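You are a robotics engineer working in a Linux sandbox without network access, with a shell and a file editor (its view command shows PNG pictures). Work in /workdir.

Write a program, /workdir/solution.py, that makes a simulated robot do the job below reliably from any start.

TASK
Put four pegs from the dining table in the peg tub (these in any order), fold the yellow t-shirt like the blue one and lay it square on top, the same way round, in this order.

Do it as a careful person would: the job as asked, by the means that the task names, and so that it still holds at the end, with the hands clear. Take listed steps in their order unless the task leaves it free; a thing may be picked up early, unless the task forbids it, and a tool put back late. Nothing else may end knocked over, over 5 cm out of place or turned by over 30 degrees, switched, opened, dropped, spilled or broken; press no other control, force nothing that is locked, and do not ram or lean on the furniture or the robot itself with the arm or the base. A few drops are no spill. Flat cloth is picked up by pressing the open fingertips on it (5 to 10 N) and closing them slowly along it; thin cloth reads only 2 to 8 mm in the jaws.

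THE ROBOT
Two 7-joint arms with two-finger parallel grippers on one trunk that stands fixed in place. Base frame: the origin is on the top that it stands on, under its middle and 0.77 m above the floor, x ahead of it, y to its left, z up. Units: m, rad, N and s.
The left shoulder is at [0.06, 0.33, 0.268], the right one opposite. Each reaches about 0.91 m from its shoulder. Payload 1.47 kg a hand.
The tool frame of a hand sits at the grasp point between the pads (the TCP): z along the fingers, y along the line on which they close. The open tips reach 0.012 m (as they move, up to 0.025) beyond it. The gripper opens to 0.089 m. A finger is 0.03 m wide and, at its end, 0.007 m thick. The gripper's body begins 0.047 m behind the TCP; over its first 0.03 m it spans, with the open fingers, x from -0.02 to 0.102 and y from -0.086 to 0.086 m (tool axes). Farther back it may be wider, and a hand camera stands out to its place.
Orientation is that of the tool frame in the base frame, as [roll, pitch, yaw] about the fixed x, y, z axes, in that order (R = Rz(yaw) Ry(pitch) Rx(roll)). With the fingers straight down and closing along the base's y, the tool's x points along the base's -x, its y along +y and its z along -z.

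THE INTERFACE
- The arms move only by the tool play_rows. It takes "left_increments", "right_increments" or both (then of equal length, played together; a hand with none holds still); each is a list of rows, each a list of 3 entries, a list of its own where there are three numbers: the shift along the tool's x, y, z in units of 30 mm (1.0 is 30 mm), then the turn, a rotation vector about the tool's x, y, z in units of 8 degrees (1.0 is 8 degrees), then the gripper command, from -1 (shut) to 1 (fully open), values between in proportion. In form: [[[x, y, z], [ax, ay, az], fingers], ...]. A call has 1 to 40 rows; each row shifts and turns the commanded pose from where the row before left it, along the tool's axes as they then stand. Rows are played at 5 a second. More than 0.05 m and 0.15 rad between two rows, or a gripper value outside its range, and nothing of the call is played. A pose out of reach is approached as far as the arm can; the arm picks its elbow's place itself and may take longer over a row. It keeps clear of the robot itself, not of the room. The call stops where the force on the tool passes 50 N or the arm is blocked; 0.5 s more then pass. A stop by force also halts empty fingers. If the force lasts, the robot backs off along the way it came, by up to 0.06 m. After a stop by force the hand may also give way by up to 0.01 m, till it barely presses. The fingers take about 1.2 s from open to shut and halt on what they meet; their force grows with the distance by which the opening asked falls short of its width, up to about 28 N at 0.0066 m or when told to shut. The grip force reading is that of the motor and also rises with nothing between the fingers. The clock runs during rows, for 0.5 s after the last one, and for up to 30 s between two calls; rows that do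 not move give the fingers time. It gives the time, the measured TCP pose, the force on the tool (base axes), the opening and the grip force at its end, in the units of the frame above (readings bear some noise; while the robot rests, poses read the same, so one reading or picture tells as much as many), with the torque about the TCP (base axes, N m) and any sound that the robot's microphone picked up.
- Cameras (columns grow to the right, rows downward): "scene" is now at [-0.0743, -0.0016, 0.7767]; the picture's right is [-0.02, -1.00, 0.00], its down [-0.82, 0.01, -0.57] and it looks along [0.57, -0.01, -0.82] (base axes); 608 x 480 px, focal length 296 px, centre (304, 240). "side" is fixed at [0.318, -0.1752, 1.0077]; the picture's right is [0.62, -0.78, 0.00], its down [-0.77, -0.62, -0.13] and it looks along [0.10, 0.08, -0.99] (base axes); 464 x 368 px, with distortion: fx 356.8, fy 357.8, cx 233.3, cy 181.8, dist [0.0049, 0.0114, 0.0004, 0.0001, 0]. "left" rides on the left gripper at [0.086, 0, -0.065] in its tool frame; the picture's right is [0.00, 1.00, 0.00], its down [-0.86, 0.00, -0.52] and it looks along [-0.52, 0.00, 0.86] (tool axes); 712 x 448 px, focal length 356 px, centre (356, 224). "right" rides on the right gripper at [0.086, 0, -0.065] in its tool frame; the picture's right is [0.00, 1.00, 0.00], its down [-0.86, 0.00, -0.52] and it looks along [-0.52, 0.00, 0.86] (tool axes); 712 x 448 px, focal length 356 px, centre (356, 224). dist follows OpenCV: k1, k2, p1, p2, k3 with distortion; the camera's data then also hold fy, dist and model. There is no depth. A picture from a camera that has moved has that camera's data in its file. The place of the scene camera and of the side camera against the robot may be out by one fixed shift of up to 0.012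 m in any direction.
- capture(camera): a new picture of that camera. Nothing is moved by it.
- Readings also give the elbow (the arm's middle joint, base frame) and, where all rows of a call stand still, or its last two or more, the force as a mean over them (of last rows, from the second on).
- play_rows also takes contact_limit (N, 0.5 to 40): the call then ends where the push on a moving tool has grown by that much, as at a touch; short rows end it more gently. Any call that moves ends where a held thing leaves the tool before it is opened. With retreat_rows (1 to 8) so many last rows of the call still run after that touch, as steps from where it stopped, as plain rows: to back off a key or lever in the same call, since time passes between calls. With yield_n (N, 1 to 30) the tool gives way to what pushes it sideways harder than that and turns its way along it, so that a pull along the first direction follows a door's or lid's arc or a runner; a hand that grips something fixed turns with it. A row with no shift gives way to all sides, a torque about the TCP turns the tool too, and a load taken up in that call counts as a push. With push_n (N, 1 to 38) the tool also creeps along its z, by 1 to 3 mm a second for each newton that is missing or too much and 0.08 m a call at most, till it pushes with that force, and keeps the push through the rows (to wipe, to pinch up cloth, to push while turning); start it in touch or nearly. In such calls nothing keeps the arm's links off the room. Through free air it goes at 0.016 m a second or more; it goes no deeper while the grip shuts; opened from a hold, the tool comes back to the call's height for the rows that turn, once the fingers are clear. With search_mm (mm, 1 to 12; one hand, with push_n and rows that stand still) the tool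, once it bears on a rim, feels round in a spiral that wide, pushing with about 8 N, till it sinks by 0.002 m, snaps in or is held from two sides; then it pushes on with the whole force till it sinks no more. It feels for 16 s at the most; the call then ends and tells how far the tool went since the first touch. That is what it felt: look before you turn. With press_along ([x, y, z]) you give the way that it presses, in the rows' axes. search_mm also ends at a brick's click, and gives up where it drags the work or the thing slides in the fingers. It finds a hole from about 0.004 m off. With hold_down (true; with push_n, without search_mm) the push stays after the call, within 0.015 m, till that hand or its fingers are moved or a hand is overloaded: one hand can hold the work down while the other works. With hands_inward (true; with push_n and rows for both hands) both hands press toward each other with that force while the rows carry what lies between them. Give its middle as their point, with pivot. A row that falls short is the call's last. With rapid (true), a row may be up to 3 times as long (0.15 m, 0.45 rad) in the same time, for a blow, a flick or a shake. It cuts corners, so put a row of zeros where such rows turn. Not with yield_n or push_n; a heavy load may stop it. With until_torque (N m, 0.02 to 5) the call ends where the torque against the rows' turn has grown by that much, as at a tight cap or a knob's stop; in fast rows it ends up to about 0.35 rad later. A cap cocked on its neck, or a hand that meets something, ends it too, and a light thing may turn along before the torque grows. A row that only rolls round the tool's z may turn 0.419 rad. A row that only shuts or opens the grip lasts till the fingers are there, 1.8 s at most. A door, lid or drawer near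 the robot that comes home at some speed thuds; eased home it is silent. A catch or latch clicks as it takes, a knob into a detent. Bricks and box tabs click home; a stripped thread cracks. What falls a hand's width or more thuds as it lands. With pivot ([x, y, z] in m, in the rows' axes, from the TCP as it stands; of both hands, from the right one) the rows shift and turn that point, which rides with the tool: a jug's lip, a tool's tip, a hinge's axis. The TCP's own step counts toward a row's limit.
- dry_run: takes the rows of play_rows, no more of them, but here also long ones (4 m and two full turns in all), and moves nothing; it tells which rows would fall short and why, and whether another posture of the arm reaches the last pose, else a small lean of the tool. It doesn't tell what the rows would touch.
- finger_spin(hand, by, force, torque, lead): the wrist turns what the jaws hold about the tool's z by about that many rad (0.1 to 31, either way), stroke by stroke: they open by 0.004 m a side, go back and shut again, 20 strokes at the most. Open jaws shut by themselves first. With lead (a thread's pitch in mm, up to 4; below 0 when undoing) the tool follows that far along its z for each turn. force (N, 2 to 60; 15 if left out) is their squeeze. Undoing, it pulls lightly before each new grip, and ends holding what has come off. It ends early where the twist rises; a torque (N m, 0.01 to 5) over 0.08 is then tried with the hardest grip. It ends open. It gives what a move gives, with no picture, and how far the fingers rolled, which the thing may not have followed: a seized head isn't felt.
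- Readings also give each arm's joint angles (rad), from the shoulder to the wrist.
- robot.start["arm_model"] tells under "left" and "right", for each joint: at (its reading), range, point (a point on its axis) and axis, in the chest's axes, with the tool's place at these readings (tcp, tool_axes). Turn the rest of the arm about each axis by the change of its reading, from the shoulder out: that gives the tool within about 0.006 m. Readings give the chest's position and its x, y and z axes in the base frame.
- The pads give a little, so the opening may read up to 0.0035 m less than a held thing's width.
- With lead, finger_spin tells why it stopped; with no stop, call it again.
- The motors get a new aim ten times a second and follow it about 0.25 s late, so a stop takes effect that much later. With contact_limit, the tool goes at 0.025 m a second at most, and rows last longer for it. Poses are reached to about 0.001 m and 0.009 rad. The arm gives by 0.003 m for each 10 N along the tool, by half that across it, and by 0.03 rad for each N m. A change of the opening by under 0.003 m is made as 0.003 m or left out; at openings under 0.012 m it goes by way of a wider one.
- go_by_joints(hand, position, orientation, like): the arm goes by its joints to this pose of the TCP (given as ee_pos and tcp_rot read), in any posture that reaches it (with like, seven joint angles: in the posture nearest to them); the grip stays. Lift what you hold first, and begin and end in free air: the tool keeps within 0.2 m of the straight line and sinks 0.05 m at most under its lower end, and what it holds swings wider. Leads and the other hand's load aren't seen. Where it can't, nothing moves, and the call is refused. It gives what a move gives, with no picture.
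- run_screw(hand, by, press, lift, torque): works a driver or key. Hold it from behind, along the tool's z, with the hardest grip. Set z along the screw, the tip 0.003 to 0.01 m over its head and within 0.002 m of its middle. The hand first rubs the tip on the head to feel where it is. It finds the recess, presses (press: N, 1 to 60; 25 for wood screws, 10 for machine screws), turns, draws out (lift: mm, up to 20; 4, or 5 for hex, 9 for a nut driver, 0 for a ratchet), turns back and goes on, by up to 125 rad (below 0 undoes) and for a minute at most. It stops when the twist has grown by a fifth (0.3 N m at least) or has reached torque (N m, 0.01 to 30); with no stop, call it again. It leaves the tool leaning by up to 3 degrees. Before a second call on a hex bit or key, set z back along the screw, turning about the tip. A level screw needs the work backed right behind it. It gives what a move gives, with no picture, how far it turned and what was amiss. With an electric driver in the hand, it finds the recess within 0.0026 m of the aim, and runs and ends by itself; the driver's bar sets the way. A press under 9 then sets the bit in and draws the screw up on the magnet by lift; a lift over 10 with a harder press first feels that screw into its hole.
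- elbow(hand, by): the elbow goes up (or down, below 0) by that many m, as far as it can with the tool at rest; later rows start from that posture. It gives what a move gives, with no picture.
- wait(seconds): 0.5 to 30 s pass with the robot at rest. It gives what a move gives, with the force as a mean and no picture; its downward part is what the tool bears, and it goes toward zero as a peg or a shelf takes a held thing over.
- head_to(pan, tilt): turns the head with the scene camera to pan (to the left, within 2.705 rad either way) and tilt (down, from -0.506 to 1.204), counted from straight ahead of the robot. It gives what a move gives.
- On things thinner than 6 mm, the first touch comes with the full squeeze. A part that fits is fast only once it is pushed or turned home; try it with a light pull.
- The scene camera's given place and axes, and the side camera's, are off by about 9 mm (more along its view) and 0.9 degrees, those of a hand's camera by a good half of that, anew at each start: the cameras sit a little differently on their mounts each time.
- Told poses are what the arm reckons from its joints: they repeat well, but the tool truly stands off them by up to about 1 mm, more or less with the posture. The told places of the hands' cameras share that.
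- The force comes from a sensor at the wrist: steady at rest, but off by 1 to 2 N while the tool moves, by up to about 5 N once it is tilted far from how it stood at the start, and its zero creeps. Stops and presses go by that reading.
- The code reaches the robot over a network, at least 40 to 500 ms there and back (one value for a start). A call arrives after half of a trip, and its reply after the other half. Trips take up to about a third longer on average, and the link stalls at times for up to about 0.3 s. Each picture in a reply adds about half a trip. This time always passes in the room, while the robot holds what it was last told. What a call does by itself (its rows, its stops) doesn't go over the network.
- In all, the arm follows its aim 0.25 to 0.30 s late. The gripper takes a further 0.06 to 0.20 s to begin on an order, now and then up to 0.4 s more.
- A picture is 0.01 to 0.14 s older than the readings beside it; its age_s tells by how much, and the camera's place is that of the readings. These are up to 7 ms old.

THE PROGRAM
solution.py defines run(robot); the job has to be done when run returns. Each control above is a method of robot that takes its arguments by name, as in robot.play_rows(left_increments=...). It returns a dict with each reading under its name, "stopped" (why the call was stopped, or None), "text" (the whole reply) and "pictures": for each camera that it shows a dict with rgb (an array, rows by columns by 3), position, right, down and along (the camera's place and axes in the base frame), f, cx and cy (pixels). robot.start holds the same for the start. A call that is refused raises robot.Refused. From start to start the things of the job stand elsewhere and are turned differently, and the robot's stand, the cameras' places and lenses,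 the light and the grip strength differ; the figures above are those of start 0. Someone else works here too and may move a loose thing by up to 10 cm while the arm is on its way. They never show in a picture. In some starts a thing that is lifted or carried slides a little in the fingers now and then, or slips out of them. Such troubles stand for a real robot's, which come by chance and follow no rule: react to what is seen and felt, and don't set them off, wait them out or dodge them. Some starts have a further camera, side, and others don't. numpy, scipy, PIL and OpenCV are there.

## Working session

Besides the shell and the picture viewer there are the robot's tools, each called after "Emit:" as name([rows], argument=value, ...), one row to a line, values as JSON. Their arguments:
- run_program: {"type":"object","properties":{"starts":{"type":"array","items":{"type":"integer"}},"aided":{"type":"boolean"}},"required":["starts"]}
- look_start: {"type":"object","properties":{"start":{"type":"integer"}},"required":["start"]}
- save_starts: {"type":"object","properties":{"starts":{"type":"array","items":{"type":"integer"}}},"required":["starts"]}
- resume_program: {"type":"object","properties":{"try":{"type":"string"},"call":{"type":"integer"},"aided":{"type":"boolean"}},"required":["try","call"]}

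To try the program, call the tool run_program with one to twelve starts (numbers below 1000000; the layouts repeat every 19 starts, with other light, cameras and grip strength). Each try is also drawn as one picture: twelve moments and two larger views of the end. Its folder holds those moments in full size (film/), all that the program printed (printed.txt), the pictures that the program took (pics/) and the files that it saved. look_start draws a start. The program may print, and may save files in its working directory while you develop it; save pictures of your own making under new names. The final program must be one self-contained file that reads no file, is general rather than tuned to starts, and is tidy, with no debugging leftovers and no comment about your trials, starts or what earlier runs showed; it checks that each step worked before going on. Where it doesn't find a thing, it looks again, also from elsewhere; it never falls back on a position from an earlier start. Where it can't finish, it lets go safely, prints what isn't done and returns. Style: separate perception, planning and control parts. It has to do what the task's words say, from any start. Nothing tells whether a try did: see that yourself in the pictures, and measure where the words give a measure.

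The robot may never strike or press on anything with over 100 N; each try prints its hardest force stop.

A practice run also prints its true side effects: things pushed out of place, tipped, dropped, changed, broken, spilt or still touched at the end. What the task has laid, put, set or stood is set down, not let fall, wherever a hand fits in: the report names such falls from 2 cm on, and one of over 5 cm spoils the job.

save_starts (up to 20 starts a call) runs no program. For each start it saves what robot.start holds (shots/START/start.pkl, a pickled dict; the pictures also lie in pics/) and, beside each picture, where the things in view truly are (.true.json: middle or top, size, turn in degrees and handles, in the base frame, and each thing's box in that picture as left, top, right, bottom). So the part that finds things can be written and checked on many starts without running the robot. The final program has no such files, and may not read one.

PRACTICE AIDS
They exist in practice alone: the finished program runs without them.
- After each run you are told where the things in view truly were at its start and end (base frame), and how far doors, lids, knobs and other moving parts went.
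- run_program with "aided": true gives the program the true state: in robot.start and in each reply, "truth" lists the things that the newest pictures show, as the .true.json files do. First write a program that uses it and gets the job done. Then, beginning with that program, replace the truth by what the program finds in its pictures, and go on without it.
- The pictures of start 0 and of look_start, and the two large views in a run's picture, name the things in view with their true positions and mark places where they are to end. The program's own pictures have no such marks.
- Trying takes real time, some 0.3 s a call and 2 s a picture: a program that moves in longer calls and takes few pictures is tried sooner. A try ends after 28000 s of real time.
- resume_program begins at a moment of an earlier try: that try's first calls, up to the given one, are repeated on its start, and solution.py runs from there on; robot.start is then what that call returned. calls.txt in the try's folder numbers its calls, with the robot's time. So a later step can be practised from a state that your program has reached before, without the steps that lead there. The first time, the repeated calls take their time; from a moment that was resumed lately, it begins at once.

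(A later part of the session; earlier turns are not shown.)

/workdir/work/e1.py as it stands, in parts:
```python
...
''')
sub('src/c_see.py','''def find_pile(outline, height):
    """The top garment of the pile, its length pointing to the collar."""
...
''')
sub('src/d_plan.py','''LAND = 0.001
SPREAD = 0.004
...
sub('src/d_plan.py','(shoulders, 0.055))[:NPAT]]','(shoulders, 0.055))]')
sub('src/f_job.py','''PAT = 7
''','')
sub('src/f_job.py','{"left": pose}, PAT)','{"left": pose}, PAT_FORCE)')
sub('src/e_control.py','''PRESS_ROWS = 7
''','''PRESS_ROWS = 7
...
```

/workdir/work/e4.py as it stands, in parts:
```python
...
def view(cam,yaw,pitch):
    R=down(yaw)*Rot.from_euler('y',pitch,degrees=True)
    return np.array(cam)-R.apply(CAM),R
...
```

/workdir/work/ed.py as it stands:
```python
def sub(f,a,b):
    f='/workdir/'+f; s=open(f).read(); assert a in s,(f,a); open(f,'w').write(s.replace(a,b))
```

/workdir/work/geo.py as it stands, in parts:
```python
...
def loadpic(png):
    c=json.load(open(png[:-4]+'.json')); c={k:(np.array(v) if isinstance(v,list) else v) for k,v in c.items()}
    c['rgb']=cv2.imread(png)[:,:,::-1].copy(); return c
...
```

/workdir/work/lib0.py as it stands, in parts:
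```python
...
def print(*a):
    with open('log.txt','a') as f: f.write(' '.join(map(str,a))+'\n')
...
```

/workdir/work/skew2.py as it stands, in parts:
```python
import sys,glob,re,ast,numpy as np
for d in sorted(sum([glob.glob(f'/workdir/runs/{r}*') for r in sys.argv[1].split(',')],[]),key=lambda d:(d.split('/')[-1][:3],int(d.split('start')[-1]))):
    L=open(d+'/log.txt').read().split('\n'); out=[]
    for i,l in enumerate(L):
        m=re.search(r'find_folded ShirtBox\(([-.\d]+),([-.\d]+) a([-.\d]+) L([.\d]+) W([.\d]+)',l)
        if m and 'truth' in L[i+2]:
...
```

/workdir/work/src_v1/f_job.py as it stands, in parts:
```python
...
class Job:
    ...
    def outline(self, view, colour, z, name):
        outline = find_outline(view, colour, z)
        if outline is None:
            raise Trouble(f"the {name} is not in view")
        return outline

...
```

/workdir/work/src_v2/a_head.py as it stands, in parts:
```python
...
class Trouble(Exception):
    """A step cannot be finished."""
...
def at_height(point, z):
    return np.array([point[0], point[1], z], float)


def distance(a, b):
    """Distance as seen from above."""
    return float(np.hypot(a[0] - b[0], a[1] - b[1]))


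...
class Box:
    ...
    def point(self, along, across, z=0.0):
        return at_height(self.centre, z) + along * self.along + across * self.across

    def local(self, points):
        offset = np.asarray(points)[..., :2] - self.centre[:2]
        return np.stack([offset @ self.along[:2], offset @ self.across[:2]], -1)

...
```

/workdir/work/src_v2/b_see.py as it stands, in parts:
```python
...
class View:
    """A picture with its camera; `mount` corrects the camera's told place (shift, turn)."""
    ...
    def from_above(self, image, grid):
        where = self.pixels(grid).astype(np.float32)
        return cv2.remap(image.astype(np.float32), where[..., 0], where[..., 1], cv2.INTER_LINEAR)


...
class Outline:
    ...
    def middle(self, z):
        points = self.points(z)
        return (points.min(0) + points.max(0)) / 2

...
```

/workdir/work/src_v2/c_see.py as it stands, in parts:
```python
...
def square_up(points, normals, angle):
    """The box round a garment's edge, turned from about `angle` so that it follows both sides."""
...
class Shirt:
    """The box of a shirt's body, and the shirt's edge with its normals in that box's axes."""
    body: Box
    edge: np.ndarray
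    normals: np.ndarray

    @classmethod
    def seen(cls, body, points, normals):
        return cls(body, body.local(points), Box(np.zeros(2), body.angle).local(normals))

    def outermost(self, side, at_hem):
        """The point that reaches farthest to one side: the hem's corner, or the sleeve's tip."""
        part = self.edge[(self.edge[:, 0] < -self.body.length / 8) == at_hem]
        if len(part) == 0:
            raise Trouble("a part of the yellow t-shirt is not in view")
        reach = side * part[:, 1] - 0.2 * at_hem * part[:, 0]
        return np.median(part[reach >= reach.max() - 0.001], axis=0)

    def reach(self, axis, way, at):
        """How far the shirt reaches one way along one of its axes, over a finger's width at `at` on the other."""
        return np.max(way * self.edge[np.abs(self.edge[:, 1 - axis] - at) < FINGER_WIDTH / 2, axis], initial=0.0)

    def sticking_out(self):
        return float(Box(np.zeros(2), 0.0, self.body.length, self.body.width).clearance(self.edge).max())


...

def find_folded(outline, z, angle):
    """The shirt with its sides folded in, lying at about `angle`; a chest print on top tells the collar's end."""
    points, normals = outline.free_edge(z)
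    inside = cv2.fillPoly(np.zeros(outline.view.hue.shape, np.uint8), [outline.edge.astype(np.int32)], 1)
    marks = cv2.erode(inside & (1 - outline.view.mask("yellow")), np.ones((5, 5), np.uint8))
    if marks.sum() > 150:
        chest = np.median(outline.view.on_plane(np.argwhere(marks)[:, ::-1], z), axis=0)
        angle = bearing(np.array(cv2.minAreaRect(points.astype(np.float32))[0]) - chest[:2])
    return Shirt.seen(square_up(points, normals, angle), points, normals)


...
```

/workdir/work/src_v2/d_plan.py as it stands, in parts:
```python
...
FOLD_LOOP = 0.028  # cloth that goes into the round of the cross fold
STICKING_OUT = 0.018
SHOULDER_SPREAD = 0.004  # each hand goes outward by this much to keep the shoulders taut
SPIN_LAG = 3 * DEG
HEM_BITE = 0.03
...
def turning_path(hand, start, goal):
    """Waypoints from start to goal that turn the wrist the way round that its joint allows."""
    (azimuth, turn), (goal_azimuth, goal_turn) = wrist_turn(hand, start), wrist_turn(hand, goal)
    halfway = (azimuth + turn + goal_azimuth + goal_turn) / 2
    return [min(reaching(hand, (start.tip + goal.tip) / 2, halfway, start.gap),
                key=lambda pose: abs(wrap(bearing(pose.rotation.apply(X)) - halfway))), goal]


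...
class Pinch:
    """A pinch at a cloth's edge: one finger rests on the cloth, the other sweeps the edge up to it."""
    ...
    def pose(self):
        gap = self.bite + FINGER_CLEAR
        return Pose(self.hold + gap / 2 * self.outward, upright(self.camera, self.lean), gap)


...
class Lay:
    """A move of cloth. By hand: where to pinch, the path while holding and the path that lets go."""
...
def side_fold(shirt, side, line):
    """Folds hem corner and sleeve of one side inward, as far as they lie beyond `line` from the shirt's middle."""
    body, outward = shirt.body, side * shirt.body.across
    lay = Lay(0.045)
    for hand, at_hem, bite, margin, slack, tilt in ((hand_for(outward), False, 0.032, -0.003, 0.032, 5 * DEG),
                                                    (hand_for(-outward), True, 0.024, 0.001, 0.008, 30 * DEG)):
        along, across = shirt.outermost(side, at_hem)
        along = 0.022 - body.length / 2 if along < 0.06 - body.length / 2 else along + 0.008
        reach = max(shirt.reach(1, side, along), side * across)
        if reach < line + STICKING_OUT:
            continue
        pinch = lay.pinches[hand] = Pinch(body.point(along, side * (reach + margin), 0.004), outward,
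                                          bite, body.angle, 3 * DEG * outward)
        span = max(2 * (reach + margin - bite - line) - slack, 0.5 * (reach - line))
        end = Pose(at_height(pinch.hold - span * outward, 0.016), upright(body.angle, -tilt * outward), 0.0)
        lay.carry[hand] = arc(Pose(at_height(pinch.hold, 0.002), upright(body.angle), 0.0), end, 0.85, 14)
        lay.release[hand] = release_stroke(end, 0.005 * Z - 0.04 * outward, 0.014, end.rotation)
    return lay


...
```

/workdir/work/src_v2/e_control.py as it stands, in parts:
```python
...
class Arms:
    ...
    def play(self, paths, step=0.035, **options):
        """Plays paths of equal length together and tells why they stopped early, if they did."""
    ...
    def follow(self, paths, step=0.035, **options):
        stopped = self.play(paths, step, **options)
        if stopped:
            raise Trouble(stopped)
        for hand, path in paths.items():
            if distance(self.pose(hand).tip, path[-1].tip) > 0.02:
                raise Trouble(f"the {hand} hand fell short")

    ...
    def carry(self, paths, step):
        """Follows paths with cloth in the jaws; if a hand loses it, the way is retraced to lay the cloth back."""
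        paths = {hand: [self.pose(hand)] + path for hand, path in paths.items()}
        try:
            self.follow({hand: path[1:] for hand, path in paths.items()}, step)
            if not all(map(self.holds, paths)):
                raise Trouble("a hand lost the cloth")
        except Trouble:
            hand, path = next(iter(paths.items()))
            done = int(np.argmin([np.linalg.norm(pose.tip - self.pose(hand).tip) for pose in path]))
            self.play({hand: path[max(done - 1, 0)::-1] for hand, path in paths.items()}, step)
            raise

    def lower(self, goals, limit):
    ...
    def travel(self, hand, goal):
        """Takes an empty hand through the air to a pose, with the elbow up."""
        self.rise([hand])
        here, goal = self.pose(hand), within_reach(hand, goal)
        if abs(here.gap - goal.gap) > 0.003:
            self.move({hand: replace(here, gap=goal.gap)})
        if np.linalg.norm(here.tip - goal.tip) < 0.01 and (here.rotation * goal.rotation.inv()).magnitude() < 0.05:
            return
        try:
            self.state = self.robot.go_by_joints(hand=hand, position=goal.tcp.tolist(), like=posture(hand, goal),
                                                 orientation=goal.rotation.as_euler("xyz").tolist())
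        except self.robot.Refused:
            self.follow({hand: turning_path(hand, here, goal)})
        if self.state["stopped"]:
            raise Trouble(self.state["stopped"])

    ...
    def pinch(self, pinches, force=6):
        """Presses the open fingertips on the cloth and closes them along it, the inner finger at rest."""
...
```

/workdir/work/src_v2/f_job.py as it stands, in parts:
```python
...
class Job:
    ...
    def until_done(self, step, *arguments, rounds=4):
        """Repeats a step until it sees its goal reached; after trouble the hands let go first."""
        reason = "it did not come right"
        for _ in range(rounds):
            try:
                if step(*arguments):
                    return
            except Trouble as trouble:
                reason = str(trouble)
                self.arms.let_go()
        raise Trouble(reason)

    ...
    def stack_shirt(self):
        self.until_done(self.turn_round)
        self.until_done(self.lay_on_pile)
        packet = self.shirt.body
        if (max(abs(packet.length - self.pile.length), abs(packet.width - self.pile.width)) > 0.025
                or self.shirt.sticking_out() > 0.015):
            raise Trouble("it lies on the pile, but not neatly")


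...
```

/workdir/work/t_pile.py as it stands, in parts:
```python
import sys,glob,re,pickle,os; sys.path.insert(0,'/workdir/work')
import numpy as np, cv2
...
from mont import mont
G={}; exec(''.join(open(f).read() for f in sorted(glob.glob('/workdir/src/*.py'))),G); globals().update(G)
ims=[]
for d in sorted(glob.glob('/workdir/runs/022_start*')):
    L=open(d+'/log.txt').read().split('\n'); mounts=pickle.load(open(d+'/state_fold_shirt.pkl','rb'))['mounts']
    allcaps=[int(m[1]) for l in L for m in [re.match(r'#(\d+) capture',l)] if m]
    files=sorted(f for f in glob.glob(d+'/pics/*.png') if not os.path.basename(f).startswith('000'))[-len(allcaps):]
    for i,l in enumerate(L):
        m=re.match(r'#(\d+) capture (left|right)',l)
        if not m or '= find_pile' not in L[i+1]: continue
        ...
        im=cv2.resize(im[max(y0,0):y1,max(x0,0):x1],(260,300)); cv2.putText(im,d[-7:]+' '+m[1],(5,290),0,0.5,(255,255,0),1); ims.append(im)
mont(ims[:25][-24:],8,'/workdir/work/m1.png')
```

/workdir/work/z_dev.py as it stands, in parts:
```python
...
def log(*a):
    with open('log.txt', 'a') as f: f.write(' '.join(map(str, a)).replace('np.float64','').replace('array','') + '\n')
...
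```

```bash
cd /workdir; cat > work/t_col.py <<'E'
import sys,glob,re,pickle,os; sys.path.insert(0,'/workdir/work')
import numpy as np, cv2
from geo import loadpic
G={}; exec(''.join(open(f).read() for f in sorted(glob.glob('/workdir/src/*.py'))),G); globals().update(G)
def samples():
    for d in sorted(sum([glob.glob(f'/workdir/runs/{r}*') for r in sys.argv[1].split(',')],[])):
        L=open(d+'/log.txt').read().split('\n'); mounts=pickle.load(open(d+'/state_fold_shirt.pkl','rb'))['mounts']
        allcaps=[int(m[1]) for l in L for m in [re.match(r'#(\d+) capture',l)] if m]
        files=sorted(f for f in glob.glob(d+'/pics/*.png') if not os.path.basename(f).startswith('000'))[-len(allcaps):]
        last=None
        for i,l in enumerate(L):
            m=re.match(r'#(\d+) capture (left|right)',l); b=re.search(r'find_folded ShirtBox\(([-.\d]+),([-.\d]+) a([-.\d]+) L([.\d]+) W([.\d]+)',L[i+1]) if m else None
            if not b: continue
            x,y,a,Ln,W=map(float,b.groups())
            if Ln>0.3 or (last and abs(last[0]-x)+abs(last[1]-y)<0.003): continue
            last=(x,y)
            yield d.split('/')[-1].replace('start','')+'#'+m[1],View(m[2],loadpic(files[allcaps.index(int(m[1]))]),mounts[m[2]]),Box(np.array([x,y,0]),np.radians(a),Ln,W),0.065 if y>0.2 else 0.018
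def find_collar(view,box,z):
    cell=0.001
    along,across=np.meshgrid(box.length/2-np.arange(-0.02,0.16,cell),np.arange(-0.11,0.11,cell),indexing='ij')
    grid=at_height(box.centre,z)+along[...,None]*box.along+across[...,None]*box.across
    light=cv2.GaussianBlur(view.from_above(np.log(view.value+0.02),grid),(0,0),1.2)
    seams=cv2.dilate(cv2.morphologyEx(light,cv2.MORPH_BLACKHAT,np.ones((9,9),np.uint8)),np.ones((7,7),np.uint8))
    t=np.linspace(-1,1,21); w=0.048*t; d=0.036*t**2
    rows,cols=np.mgrid[60:150:2,60:160:2]
    score=np.percentile(seams[(rows[...,None]-d/cell).astype(int),(cols[...,None]+w/cell).astype(int)],25,axis=-1)
    k=np.unravel_index(score.argmax(),score.shape)
    return score[k],np.median(seams[60:,40:180]),-(along[rows[k],cols[k]]-box.length/2),across[rows[k],cols[k]],light,seams,(rows[k]-d/cell,cols[k]+w/cell)
ims=[]
for name,v,b,z in samples():
    s,bg,al,ac,light,seams,(r,c)=find_collar(v,b,z)
    print(f'{name:18s} {s:.3f} {bg:.3f} ratio {s/bg:.1f} depth {al*1000:.0f} side {ac*1000:.0f}')
    im=cv2.cvtColor(np.clip((light-np.median(light))*250+128,0,255).astype(np.uint8),cv2.COLOR_GRAY2BGR)
    for a,b_ in zip(r,c): cv2.circle(im,(int(b_),int(a)),1,(0,0,255),-1)
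    cv2.putText(im,name[4:]+f' {s/bg:.1f}',(3,175),0,0.4,(0,255,255),1); ims.append(im)
ims=ims[:48]; ims+=[0*ims[0]]*(-len(ims)%8)
cv2.imwrite('work/m1.png',np.vstack([np.hstack(ims[i:i+8]) for i in range(0,len(ims),8)]))
E
python3 work/t_col.py 027,024 | paste - - | cut -c1-150
```

```text
024_223#160        0.056 0.015 ratio 3.7 depth 74 side 16	024_223#169        0.085 0.020 ratio 4.3 depth 80 side 12
024_223#212        0.095 0.016 ratio 5.8 depth 74 side 14	024_3333#160       0.089 0.014 ratio 6.6 depth 66 side 18
024_3333#169       0.066 0.011 ratio 5.9 depth 76 side 10	024_3333#212       0.070 0.012 ratio 5.6 depth 70 side 10
027_0#182          0.082 0.015 ratio 5.4 depth 76 side 8	027_0#191          0.087 0.016 ratio 5.6 depth 78 side 10
027_0#234          0.091 0.015 ratio 6.0 depth 74 side 10	027_1#172          0.074 0.017 ratio 4.5 depth 70 side 4
027_1#181          0.105 0.017 ratio 6.2 depth 72 side -2	027_1#224          0.101 0.015 ratio 6.9 depth 62 side -8
027_10#167         0.079 0.016 ratio 4.9 depth 56 side -24	027_10#176         0.060 0.014 ratio 4.3 depth 70 side -4
027_10#219         0.069 0.015 ratio 4.7 depth 70 side 2	027_10#258         0.073 0.014 ratio 5.2 depth 48 side -6
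027_11#150         0.084 0.018 ratio 4.7 depth 50 side -6	027_11#159         0.071 0.015 ratio 4.7 depth 72 side -4
027_11#202         0.097 0.016 ratio 6.3 depth 68 side -2	027_11#241         0.103 0.017 ratio 6.1 depth 70 side 2
027_3#171          0.082 0.015 ratio 5.4 depth 74 side 0	027_3#180          0.092 0.018 ratio 5.1 depth 76 side -6
027_3#223          0.094 0.017 ratio 5.6 depth 72 side -2	027_4#192          0.078 0.022 ratio 3.5 depth 74 side 2
027_4#201          0.087 0.020 ratio 4.3 depth 62 side 14	027_4#244          0.087 0.019 ratio 4.7 depth 74 side 4
027_5#184          0.120 0.033 ratio 3.6 depth 40 side -10	027_5#193          0.081 0.025 ratio 3.3 depth 82 side -28
027_5#200          0.081 0.025 ratio 3.2 depth 76 side -16	027_5#243          0.076 0.023 ratio 3.2 depth 44 side -28
027_6#160          0.111 0.016 ratio 6.9 depth 70 side -6	027_6#169          0.092 0.017 ratio 5.4 depth 72 side -6
027_6#194          0.127 0.020 ratio 6.5 depth 68 side -2	027_6#236          0.115 0.017 ratio 6.6 depth 70 side -10
027_7#152          0.061 0.016 ratio 3.9 depth 66 side 6	027_7#161          0.091 0.018 ratio 5.1 depth 76 side -8
027_7#188          0.128 0.021 ratio 6.0 depth 66 side 44	027_7#230          0.148 0.017 ratio 8.6 depth 46 side 26
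027_7#269          0.226 0.020 ratio 11.4 depth 72 side 46	027_9#200          0.077 0.012 ratio 6.2 depth 72 side 0
027_9#209          0.060 0.013 ratio 4.6 depth 74 side -4	027_9#252          0.071 0.013 ratio 5.5 depth 72 side -2
027_9#291          0.082 0.013 ratio 6.2 depth 70 side 0	
```

View /workdir/work/m1.png

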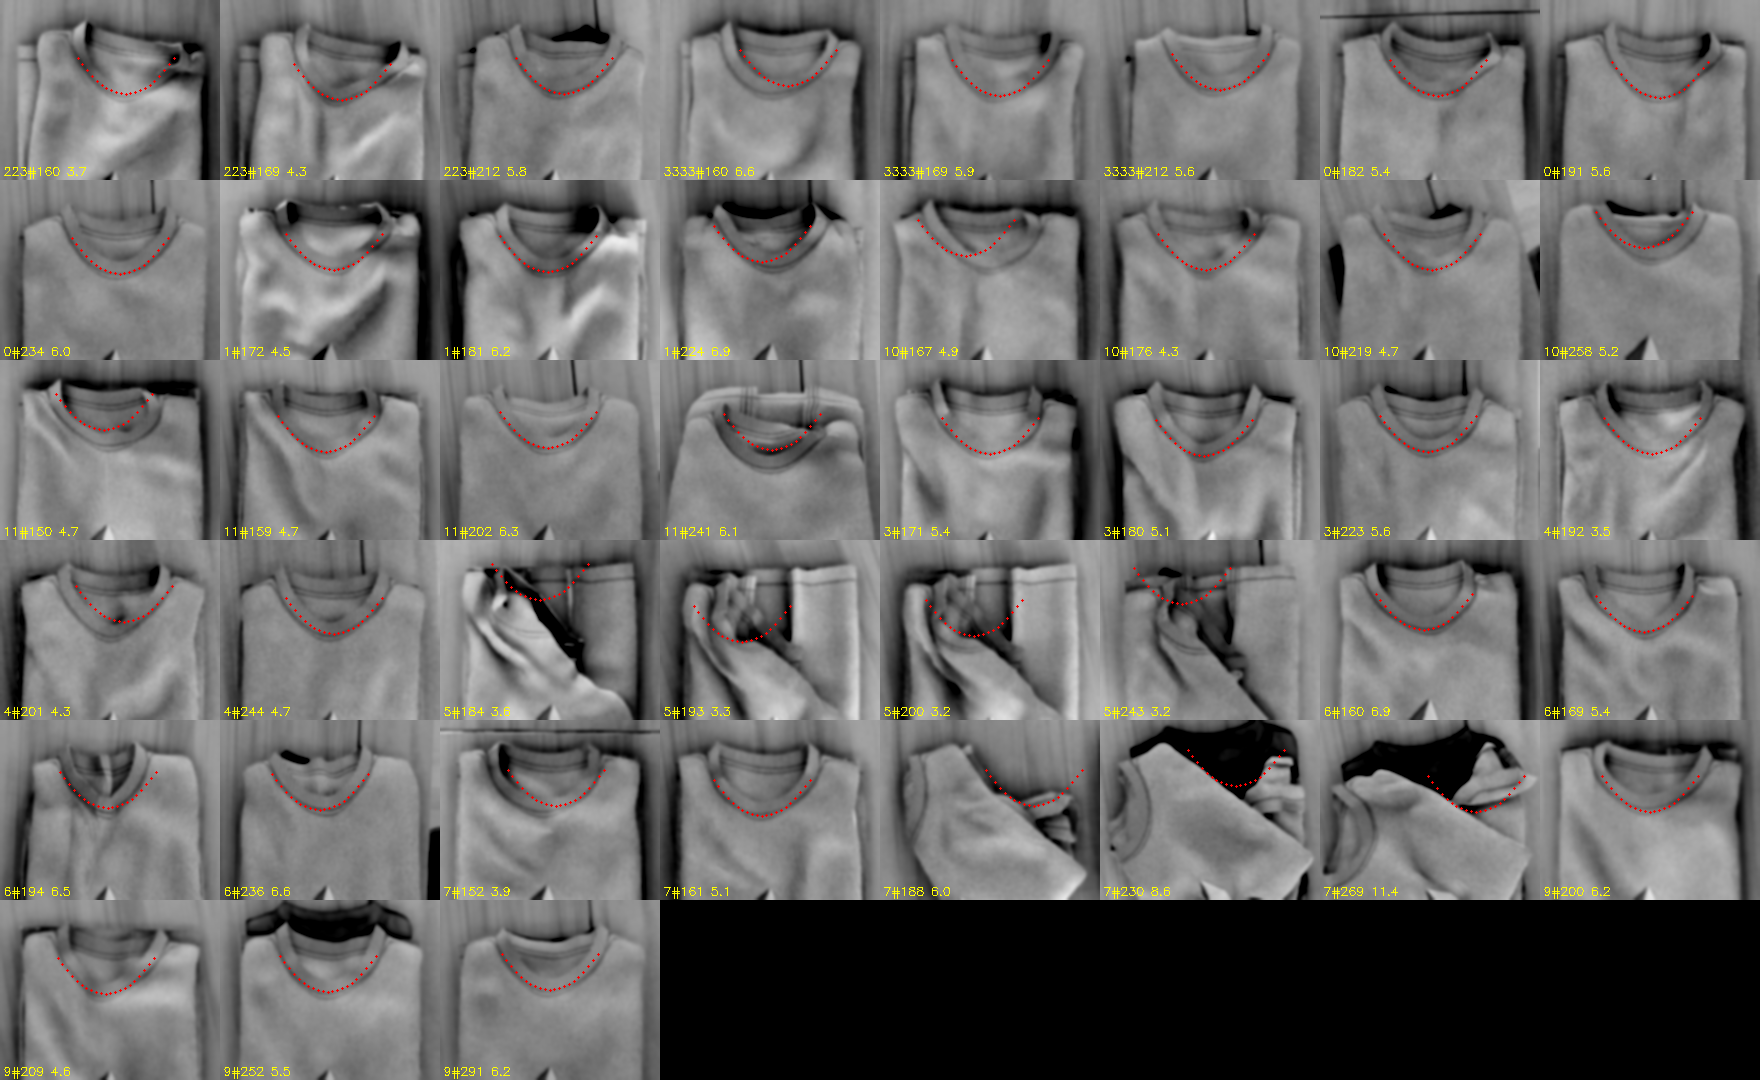

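```bash
cd /workdir; sed -i '/^def find_collar/,$d' work/t_col.py; cat >> work/t_col.py <<'E'
def crease(view,box,z):
    along,across=np.meshgrid(np.arange(-0.02,0.021,0.001),np.arange(-0.07,0.071,0.001))
    chest=at_height(box.centre,z)+along[...,None]*box.along+across[...,None]*box.across
    light=cv2.GaussianBlur(view.from_above(np.log(view.value+0.02),chest),(0,0),1.5)
    furrows=cv2.morphologyEx(light,cv2.MORPH_BLACKHAT,np.ones((9,9),np.uint8))
    return np.percentile(furrows,98), np.percentile(np.hypot(*np.gradient(light)),98)
r=[(crease(v,b,z),name,z>0.05) for name,v,b,z in samples()]
for pile in (False,True):
  for k in (0,1):
    q=sorted([x for x in r if x[2]==pile],key=lambda x:-x[0][k]); print('pile' if pile else 'table',k,len(q),'median',round(q[len(q)//2][0][k],3),[(n,round(float(c[k]),3)) for c,n,_ in q[:11]])
E
python3 work/t_col.py 022,024,025,026,027
```

```text
table 0 78 median 0.033 [('022_33#193', 0.525), ('027_5#184', 0.242), ('027_5#193', 0.192), ('027_5#200', 0.191), ('027_7#188', 0.165), ('022_35#159', 0.163), ('022_33#160', 0.106), ('022_35#150', 0.085), ('025_448328#169', 0.076), ('027_1#172', 0.072), ('024_223#169', 0.072)]
table 1 78 median 0.021 [('022_33#193', 0.229), ('027_5#184', 0.129), ('027_5#200', 0.091), ('027_7#188', 0.09), ('027_5#193', 0.08), ('022_33#160', 0.07), ('022_35#159', 0.055), ('025_448328#160', 0.051), ('022_33#169', 0.047), ('027_1#181', 0.042), ('027_1#172', 0.041)]
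pile 0 43 median 0.02 [('022_33#258', 0.653), ('022_33#227', 0.376), ('027_5#243', 0.204), ('027_7#269', 0.05), ('027_7#230', 0.041), ('027_1#224', 0.031), ('027_11#241', 0.03), ('025_448328#212', 0.029), ('022_39#210', 0.027), ('025_319961#218', 0.026), ('027_3#223', 0.026)]
pile 1 43 median 0.011 [('022_33#258', 0.213), ('022_33#227', 0.173), ('027_5#243', 0.089), ('027_7#269', 0.03), ('027_7#230', 0.028), ('027_11#241', 0.02), ('025_448328#212', 0.017), ('025_661894#202', 0.016), ('027_1#224', 0.015), ('022_39#210', 0.015), ('027_3#223', 0.015)]
```

```bash
cd /workdir; cat > work/e2.py <<'E'
import sys; sys.path.insert(0,'work')
from ed import sub
sub('src/c_see.py','''    edge: np.ndarray
    normals: np.ndarray

    @classmethod
    def seen(cls, body, points, normals):
        return cls(body, body.local(points), Box(np.zeros(2), body.angle).local(normals))
''','''    edge: np.ndarray
    normals: np.ndarray
    creased: bool = False

    @classmethod
    def seen(cls, body, points, normals, creased=False):
        return cls(body, body.local(points), Box(np.zeros(2), body.angle).local(normals), creased)
''')
sub('src/c_see.py','''def find_folded(outline, z, angle):''','''def has_creases(view, box, z):
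    """Whether dark furrows cross the middle of a folded shirt."""
    along, across = np.mgrid[-0.02:0.02:0.001, -0.07:0.07:0.001][..., None]
    light = cv2.GaussianBlur(view.from_above(np.log(view.value + 0.02), box.point(along, across, z)), (0, 0), 1.5)
    return np.percentile(cv2.morphologyEx(light, cv2.MORPH_BLACKHAT, np.ones((9, 9), np.uint8)), 98) > 0.07


def find_folded(outline, z, angle):''')
sub('src/c_see.py','''    return Shirt.seen(square_up(points, normals, angle), points, normals)
''','''    body = square_up(points, normals, angle)
    return Shirt.seen(body, points, normals, has_creases(outline.view, body, z))
''')
sub('src/d_plan.py','''        pinch = lay.pinches[hand] = Pinch(body.point(along, side * (reach + margin), 0.004), outward,
                                          bite, body.angle, 3 * DEG * outward)
''','''        pinch = Pinch(body.point(along, side * (reach + margin), 0.004), outward, bite, body.angle, 3 * DEG * outward)
        if any(distance(pinch.edge, earlier.edge) < HAND_SPACING for earlier in lay.pinches.values()):
            lay = Lay(lay.step)
        lay.pinches[hand] = pinch
''')
sub('src/d_plan.py','''    """Folds hem corner and sleeve of one side inward, as far as they lie beyond `line` from the shirt's middle."""
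''','''    """Folds sleeve and hem corner of one side inward, as far as they lie beyond `line` from the shirt's middle.

    Where the two pinches would crowd the hands, only the hem's is made.
    """
''')
sub('src/d_plan.py','''STICKING_OUT = 0.018
''','''STICKING_OUT = 0.018
HAND_SPACING = 0.27
''')
sub('src/e_control.py','''        """Follows paths with cloth in the jaws; if a hand loses it, the way is retraced to lay the cloth back."""
''','''        """Follows paths with cloth in the jaws.

        After trouble the hands go back and lay the cloth where it was; only if it slips on the way down they go on.
        """
''')
sub('src/e_control.py','''            self.play({hand: path[max(done - 1, 0)::-1] for hand, path in paths.items()}, step)
            raise
''','''            slipped = self.state["stopped"] and not all(map(self.holds, paths))
            if not slipped or done <= np.argmax([pose.tip[2] for pose in path]):
                self.play({hand: path[max(done - 1, 0)::-1] for hand, path in paths.items()}, step)
                raise
            self.follow({hand: path[done:] for hand, path in paths.items()}, step)
''')
sub('src/e_control.py','''            self.follow({hand: turning_path(hand, here, goal)})
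''','''            path = turning_path(hand, here, goal)
            if "other arm" in self.robot.dry_run(**{f"{hand}_increments": self.rows(hand, path)})["text"]:
                raise Trouble("the arms would meet") from None
            self.follow({hand: path})
''')
sub('src/f_job.py','''        reason = "it did not come right"
        for _ in range(rounds):
            try:
''','''        for _ in range(rounds):
            reason = "it did not come right"
            try:
''')
sub('src/f_job.py','''                or self.shirt.sticking_out() > 0.015):''','''                or self.shirt.sticking_out() > 0.015 or self.shirt.creased):''')
E
python3 work/e2.py; python3 work/build.py final; grep -h "press<pinch<lay_over" runs/025*/log.txt | python3 -c "
import sys,re,numpy as np
d=[]
for l in sys.stdin:
    p=[np.array(list(map(float,x.split()))) for x in re.findall(r' [lr]\[([^\]]+)\]',l)]
    if len(p)==2: d.append(round(float(np.linalg.norm(p[0]-p[1])),2))
print(sorted(set(d)))"
```

```text
1269 lines
long lines []
[0.15, 0.16, 0.33, 0.34]
```

Emit:
save_starts(starts=[500001,500002,500003,500004,500005,500006,500007,500008,500009,500010,500011,500012,500013,500014,500015,500016,500017,500018,500019,500020])

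```text
shots/500001: start.pkl, pics/000_scene.true.json, pics/000_right.true.json, pics/000_left.true.json, pics/000_side.true.json
shots/500002: start.pkl, pics/000_scene.true.json, pics/000_right.true.json, pics/000_left.true.json, pics/000_side.true.json
shots/500003: start.pkl, pics/000_scene.true.json, pics/000_right.true.json, pics/000_left.true.json, pics/000_side.true.json
shots/500004: start.pkl, pics/000_scene.true.json, pics/000_right.true.json, pics/000_left.true.json, pics/000_side.true.json
shots/500005: start.pkl, pics/000_scene.true.json, pics/000_right.true.json, pics/000_left.true.json, pics/000_side.true.json
shots/500006: start.pkl, pics/000_scene.true.json, pics/000_right.true.json, pics/000_left.true.json, pics/000_side.true.json
shots/500007: start.pkl, pics/000_scene.true.json, pics/000_right.true.json, pics/000_left.true.json, pics/000_side.true.json
shots/500008: start.pkl, pics/000_scene.true.json, pics/000_right.true.json, pics/000_left.true.json, pics/000_side.true.json
shots/500009: start.pkl, pics/000_scene.true.json, pics/000_right.true.json, pics/000_left.true.json, pics/000_side.true.json
shots/500010: start.pkl, pics/000_scene.true.json, pics/000_right.true.json, pics/000_left.true.json, pics/000_side.true.json
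shots/500011: start.pkl, pics/000_scene.true.json, pics/000_right.true.json, pics/000_left.true.json, pics/000_side.true.json
shots/500012: start.pkl, pics/000_scene.true.json, pics/000_right.true.json, pics/000_left.true.json, pics/000_side.true.json
shots/500013: start.pkl, pics/000_scene.true.json, pics/000_right.true.json, pics/000_left.true.json, pics/000_side.true.json
shots/500014: start.pkl, pics/000_scene.true.json, pics/000_right.true.json, pics/000_left.true.json, pics/000_side.true.json
shots/500015: start.pkl, pics/000_scene.true.json, pics/000_right.true.json, pics/000_left.true.json, pics/000_side.true.json
shots/500016: start.pkl, pics/000_scene.true.json, pics/000_right.true.json, pics/000_left.true.json, pics/000_side.true.json
shots/500017: start.pkl, pics/000_scene.true.json, pics/000_right.true.json, pics/000_left.true.json, pics/000_side.true.json
shots/500018: start.pkl, pics/000_scene.true.json, pics/000_right.true.json, pics/000_left.true.json, pics/000_side.true.json
shots/500019: start.pkl, pics/000_scene.true.json, pics/000_right.true.json, pics/000_left.true.json, pics/000_side.true.json
shots/500020: start.pkl, pics/000_scene.true.json, pics/000_right.true.json, pics/000_left.true.json, pics/000_side.true.json
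```

Emit:
save_starts(starts=[500021,500022,500023,500024,500025,500026,500027,500028,500029,500030,500031,500032,500033,500034,500035,500036,500037,500038,500039,500040])

```text
shots/500021: start.pkl, pics/000_scene.true.json, pics/000_right.true.json, pics/000_left.true.json, pics/000_side.true.json
shots/500022: start.pkl, pics/000_scene.true.json, pics/000_right.true.json, pics/000_left.true.json, pics/000_side.true.json
shots/500023: start.pkl, pics/000_scene.true.json, pics/000_right.true.json, pics/000_left.true.json, pics/000_side.true.json
shots/500024: start.pkl, pics/000_scene.true.json, pics/000_right.true.json, pics/000_left.true.json, pics/000_side.true.json
shots/500025: start.pkl, pics/000_scene.true.json, pics/000_right.true.json, pics/000_left.true.json, pics/000_side.true.json
shots/500026: start.pkl, pics/000_scene.true.json, pics/000_right.true.json, pics/000_left.true.json, pics/000_side.true.json
shots/500027: start.pkl, pics/000_scene.true.json, pics/000_right.true.json, pics/000_left.true.json, pics/000_side.true.json
shots/500028: start.pkl, pics/000_scene.true.json, pics/000_right.true.json, pics/000_left.true.json, pics/000_side.true.json
shots/500029: start.pkl, pics/000_scene.true.json, pics/000_right.true.json, pics/000_left.true.json, pics/000_side.true.json
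shots/500030: start.pkl, pics/000_scene.true.json, pics/000_right.true.json, pics/000_left.true.json, pics/000_side.true.json
shots/500031: start.pkl, pics/000_scene.true.json, pics/000_right.true.json, pics/000_left.true.json, pics/000_side.true.json
shots/500032: start.pkl, pics/000_scene.true.json, pics/000_right.true.json, pics/000_left.true.json, pics/000_side.true.json
shots/500033: start.pkl, pics/000_scene.true.json, pics/000_right.true.json, pics/000_left.true.json, pics/000_side.true.json
shots/500034: start.pkl, pics/000_scene.true.json, pics/000_right.true.json, pics/000_left.true.json, pics/000_side.true.json
shots/500035: start.pkl, pics/000_scene.true.json, pics/000_right.true.json, pics/000_left.true.json, pics/000_side.true.json
shots/500036: start.pkl, pics/000_scene.true.json, pics/000_right.true.json, pics/000_left.true.json, pics/000_side.true.json
shots/500037: start.pkl, pics/000_scene.true.json, pics/000_right.true.json, pics/000_left.true.json, pics/000_side.true.json
shots/500038: start.pkl, pics/000_scene.true.json, pics/000_right.true.json, pics/000_left.true.json, pics/000_side.true.json
shots/500039: start.pkl, pics/000_scene.true.json, pics/000_right.true.json, pics/000_left.true.json, pics/000_side.true.json
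shots/500040: start.pkl, pics/000_scene.true.json, pics/000_right.true.json, pics/000_left.true.json, pics/000_side.true.json
```

Emit:
save_starts(starts=[500041,500042,500043,500044,500045,500046,500047,500048,500049,500050,500051,500052,500053,500054,500055,500056,500057,500058,500059,500060])

```text
shots/500041: start.pkl, pics/000_scene.true.json, pics/000_right.true.json, pics/000_left.true.json, pics/000_side.true.json
shots/500042: start.pkl, pics/000_scene.true.json, pics/000_right.true.json, pics/000_left.true.json, pics/000_side.true.json
shots/500043: start.pkl, pics/000_scene.true.json, pics/000_right.true.json, pics/000_left.true.json, pics/000_side.true.json
shots/500044: start.pkl, pics/000_scene.true.json, pics/000_right.true.json, pics/000_left.true.json, pics/000_side.true.json
shots/500045: start.pkl, pics/000_scene.true.json, pics/000_right.true.json, pics/000_left.true.json, pics/000_side.true.json
shots/500046: start.pkl, pics/000_scene.true.json, pics/000_right.true.json, pics/000_left.true.json, pics/000_side.true.json
shots/500047: start.pkl, pics/000_scene.true.json, pics/000_right.true.json, pics/000_left.true.json, pics/000_side.true.json
shots/500048: start.pkl, pics/000_scene.true.json, pics/000_right.true.json, pics/000_left.true.json, pics/000_side.true.json
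shots/500049: start.pkl, pics/000_scene.true.json, pics/000_right.true.json, pics/000_left.true.json, pics/000_side.true.json
shots/500050: start.pkl, pics/000_scene.true.json, pics/000_right.true.json, pics/000_left.true.json, pics/000_side.true.json
shots/500051: start.pkl, pics/000_scene.true.json, pics/000_right.true.json, pics/000_left.true.json, pics/000_side.true.json
shots/500052: start.pkl, pics/000_scene.true.json, pics/000_right.true.json, pics/000_left.true.json, pics/000_side.true.json
shots/500053: start.pkl, pics/000_scene.true.json, pics/000_right.true.json, pics/000_left.true.json, pics/000_side.true.json
shots/500054: start.pkl, pics/000_scene.true.json, pics/000_right.true.json, pics/000_left.true.json, pics/000_side.true.json
shots/500055: start.pkl, pics/000_scene.true.json, pics/000_right.true.json, pics/000_left.true.json, pics/000_side.true.json
shots/500056: start.pkl, pics/000_scene.true.json, pics/000_right.true.json, pics/000_left.true.json, pics/000_side.true.json
shots/500057: start.pkl, pics/000_scene.true.json, pics/000_right.true.json, pics/000_left.true.json, pics/000_side.true.json
shots/500058: start.pkl, pics/000_scene.true.json, pics/000_right.true.json, pics/000_left.true.json, pics/000_side.true.json
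shots/500059: start.pkl, pics/000_scene.true.json, pics/000_right.true.json, pics/000_left.true.json, pics/000_side.true.json
shots/500060: start.pkl, pics/000_scene.true.json, pics/000_right.true.json, pics/000_left.true.json, pics/000_side.true.json
```

```bash
cd /workdir; ls; wc -l solution.py src/*; cat src/a_head.py src/b_see.py
```

```text
__pycache__
pics
runs
shots
solution.py
src
start0
work
  1268 solution.py
   106 src/a_head.py
   148 src/b_see.py
   213 src/c_see.py
   335 src/d_plan.py
   165 src/e_control.py
   301 src/f_job.py
  2536 total
"""Puts four pegs in their tub, folds the yellow t-shirt and lays it on the blue one.

Parts: geometry, perception (pictures to places and sizes), planning (places to hand
paths), control (paths to robot calls) and the job, which checks every step.
Lengths are in metres and angles in radians, in the base frame; the table is at z = 0.
"""
from dataclasses import dataclass, field, replace
from itertools import chain

import cv2
import numpy as np
from scipy.ndimage import gaussian_filter1d
from scipy.optimize import least_squares
from scipy.spatial import cKDTree
from scipy.spatial.transform import Rotation

HANDS = ("left", "right")
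SIDE = {"left": 1, "right": -1}
DEG = np.pi / 180
X, Y, Z = np.eye(3)

PEG_COUNT = 4
PEG_SIZE = (0.072, 0.020, 0.016)
TUB_SIZE = (0.130, 0.110, 0.055)
TUB_FLOOR = 0.004
TUB_CORNER = 0.014
FOLDED_THICKNESS = 0.021
FLAT_EDGE_Z = 0.002
FOLDED_EDGE_Z = 0.005
PILE_EDGE_Z = 0.03

FULL_GAP = 0.0887
FINGER_WIDTH = 0.030
CAMERA_ON_TOOL = np.array([0.086, 0.0, -0.065])
CAMERA_PITCH = 31 * DEG
SHOULDER = {hand: np.array([0.06, 0.33 * SIDE[hand], 0.268]) for hand in HANDS}
WRIST_LENGTH = 0.28
WRIST_REACH = (0.23, 0.708)


class Trouble(Exception):
    """A step cannot be finished."""


# ---------------------------------------------------------------- geometry

def heading(angle):
    return np.array([np.cos(angle), np.sin(angle), 0.0])


def bearing(vector):
    return float(np.arctan2(vector[1], vector[0]))


def wrap(angle, period=2 * np.pi):
    return (angle + period / 2) % period - period / 2


def at_height(point, z):
    return np.array([point[0], point[1], z], float)


def distance(a, b):
    """Distance as seen from above."""
    return float(np.hypot(a[0] - b[0], a[1] - b[1]))


@dataclass
class Box:
    """An upright box. Its length lies along `angle`; for garments that is toward the collar."""
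    centre: np.ndarray
    angle: float
    length: float = 0.0
    width: float = 0.0
    height: float = 0.0

    @property
    def along(self):
        return heading(self.angle)

    @property
    def across(self):
        return heading(self.angle + np.pi / 2)

    def point(self, along, across, z=0.0):
        return at_height(self.centre, z) + along * self.along + across * self.across

    def local(self, points):
        offset = np.asarray(points)[..., :2] - self.centre[:2]
        return np.stack([offset @ self.along[:2], offset @ self.across[:2]], -1)

    def clearance(self, points):
        """Distance of points from the footprint, negative inside it."""
        over = np.abs(self.local(points)) - [self.length / 2, self.width / 2]
        return np.linalg.norm(np.maximum(over, 0), axis=-1) + np.minimum(over.max(-1), 0)

    def rim(self, z=0.0, radius=0.0):
        """Points round the footprint, its corners rounded by `radius`."""
        turn = np.arange(20) // 5 * np.pi / 2 + np.arange(20) % 5 * np.pi / 8
        corner = np.repeat([[1, 1], [-1, 1], [-1, -1], [1, -1]], 5, axis=0)
        flat = (corner * [self.length / 2 - radius, self.width / 2 - radius]
                + radius * np.c_[np.cos(turn), np.sin(turn)])
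        return np.array([self.point(a, b, z) for a, b in flat])


MAST = Box(np.zeros(2), 0.0, 0.11, 0.11, 0.8)

# ---------------------------------------------------------------- perception

COLOURS = {  # middle hue and tolerance in degrees, least saturation
    "yellow": (44, 14, 0.48),
    "red": (2, 14, 0.50),
    "teal": (172, 30, 0.20),
    "blue": (218, 17, 0.30),
}
NAMES = {"yellow": "yellow t-shirt", "teal": "peg tub", "blue": "blue t-shirt"}
BLUR_PIXELS = 1.5
FINGERTIP_SLOPE = 0.1  # the fingers show only this far below a hand camera's axis, and lower


class View:
    """A picture with its camera; `mount` corrects the camera's told place (shift, turn)."""

    def __init__(self, name, picture, mount=None):
        self.name = name
        self.told_position = np.array(picture["position"], float)
        self.told_axes = np.array([picture["right"], picture["down"], picture["along"]], float).T
        self.focal = picture["f"]
        self.middle = np.array([picture["cx"], picture["cy"]]) - 0.5
        smooth = cv2.GaussianBlur(picture["rgb"].astype(np.float32) / 255, (0, 0), 0.7)
        self.hue, self.saturation, self.value = cv2.split(cv2.cvtColor(smooth, cv2.COLOR_RGB2HSV))
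        self.set_mount(np.zeros(6) if mount is None else mount)

    def set_mount(self, mount):
        self.position = self.told_position + self.told_axes @ mount[:3]
        self.axes = self.told_axes @ Rotation.from_rotvec(mount[3:]).as_matrix()

    def pixels(self, points):
        seen = (np.asarray(points) - self.position) @ self.axes
        return self.middle + self.focal * seen[..., :2] / np.maximum(seen[..., 2:], 1e-3)

    def on_plane(self, pixels, z):
        pixels = np.asarray(pixels, float)
        rays = np.c_[(pixels - self.middle) / self.focal, np.ones(len(pixels))] @ self.axes.T
        return self.position + rays * ((z - self.position[2]) / np.minimum(rays[:, 2], -1e-3))[:, None]

    def mask(self, colour):
        hue, tolerance, saturation = COLOURS[colour]
        return ((np.abs(wrap(self.hue - hue, 360)) < tolerance) & (self.saturation > saturation)
                & (self.value > 0.07)).astype(np.uint8)

    def blocked(self):
        """Pixels at which an outline may be cut short: the picture's border and the black fingers."""
        dark = ((self.value < 0.26) & (self.saturation < 0.36)).astype(np.uint8)
        dark[:int(self.middle[1] + FINGERTIP_SLOPE * self.focal)] = 0
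        dark = cv2.morphologyEx(dark, cv2.MORPH_OPEN, np.ones((9, 9), np.uint8))
        dark[[0, -1], :] = dark[:, [0, -1]] = 1
        return cv2.dilate(dark, np.ones((11, 11), np.uint8)) > 0

    def from_above(self, image, grid):
        where = self.pixels(grid).astype(np.float32)
        return cv2.remap(image.astype(np.float32), where[..., 0], where[..., 1], cv2.INTER_LINEAR)


def over_table(points):
    """Whether points lie in the arms' working area."""
    return (points[..., 0] > 0.02) & (points[..., 0] < 0.82) & (np.abs(points[..., 1]) < 0.56)


def largest_patch(view, colour, z, least_area):
    """The pixel contour of the largest patch of a colour in the working area, or None."""
    mask = cv2.morphologyEx(view.mask(colour), cv2.MORPH_CLOSE, np.ones((3, 3), np.uint8))
    best, best_area = None, least_area
    for contour in cv2.findContours(mask, cv2.RETR_EXTERNAL, cv2.CHAIN_APPROX_NONE)[0]:
        if len(contour) < 20:
            continue
        points = view.on_plane(contour[:, 0], z)
        area = cv2.contourArea(points[:, :2].astype(np.float32))
        if area > best_area and over_table(points).mean() > 0.8:
            best, best_area = contour[:, 0], area
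    return best


class Outline:
    """The smoothed edge of a coloured patch; `free` marks where it is the thing's own edge."""

    def __init__(self, view, contour):
        self.view = view
        self.free = ~view.blocked()[contour[:, 1], contour[:, 0]]
        edge = gaussian_filter1d(contour.astype(float), 1.5, axis=0, mode="wrap")
        self.edge = edge + 0.5 * self.outward(edge)

    @staticmethod
    def outward(loop):
        tangent = np.roll(loop, -3, 0) - np.roll(loop, 3, 0)
        normal = np.c_[tangent[:, 1], -tangent[:, 0]]
        normal /= np.maximum(np.linalg.norm(normal, axis=1, keepdims=True), 1e-9)
        return normal * np.sign(np.sum(normal * (loop - loop.mean(0))))

    def points(self, z):
        return self.view.on_plane(self.edge, z)[:, :2]

    def free_edge(self, z):
        """Points of the thing's own edge on the plane z, with their outward normals."""
        points = self.points(z)
        return points[self.free], self.outward(points)[self.free]

    def middle(self, z):
        points = self.points(z)
        return (points.min(0) + points.max(0)) / 2

    def area(self, z):
        return cv2.contourArea(self.points(z).astype(np.float32))


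def find_outline(view, colour, z, least_area=0.004):
    contour = largest_patch(view, colour, z, least_area)
    return None if contour is None else Outline(view, contour)


def match_edges(points, normals, others, other_normals, reach):
    """Index pairs of near points of two edges that face the same way."""
    weight = reach
    gap, nearest = cKDTree(np.c_[others, weight * other_normals]).query(np.c_[points, weight * normals])
    return np.flatnonzero(gap < reach), nearest[gap < reach]


def calibrate(outlines):
    """Each camera's mount correction that makes all views of the flat shirt agree; and the misfit."""
    names = sorted({outline.view.name for outline in outlines})
    spread = np.tile([0.004] * 3 + [0.008] * 3, len(names))

    def edges(guess):
        for outline in outlines:
            outline.view.set_mount(guess.reshape(-1, 6)[names.index(outline.view.name)])
        return [outline.free_edge(FLAT_EDGE_Z) for outline in outlines]

    def misfits(guess, pairs):
        seen = edges(guess)
        return np.concatenate([np.sum((seen[i][0][a] - seen[j][0][b]) * seen[j][1][b], 1)
                               for i, j, a, b in pairs])

    guess = np.zeros(len(spread))
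    for reach in (0.035, 0.02, 0.01, 0.006):
        seen, pairs = edges(guess), []
        for i in range(len(seen)):
            for j in range(i):
                a, b = match_edges(*seen[i], *seen[j], reach)
                pairs.append((i, j, a[::6], b[::6]))
        guess = least_squares(lambda g: np.r_[misfits(g, pairs) / 0.001, g / spread], guess,
                              loss="soft_l1", x_scale=spread, max_nfev=8).x
    misfit = float(np.median(np.abs(misfits(guess, pairs))))
    return dict(zip(names, guess.reshape(-1, 6))), misfit
```

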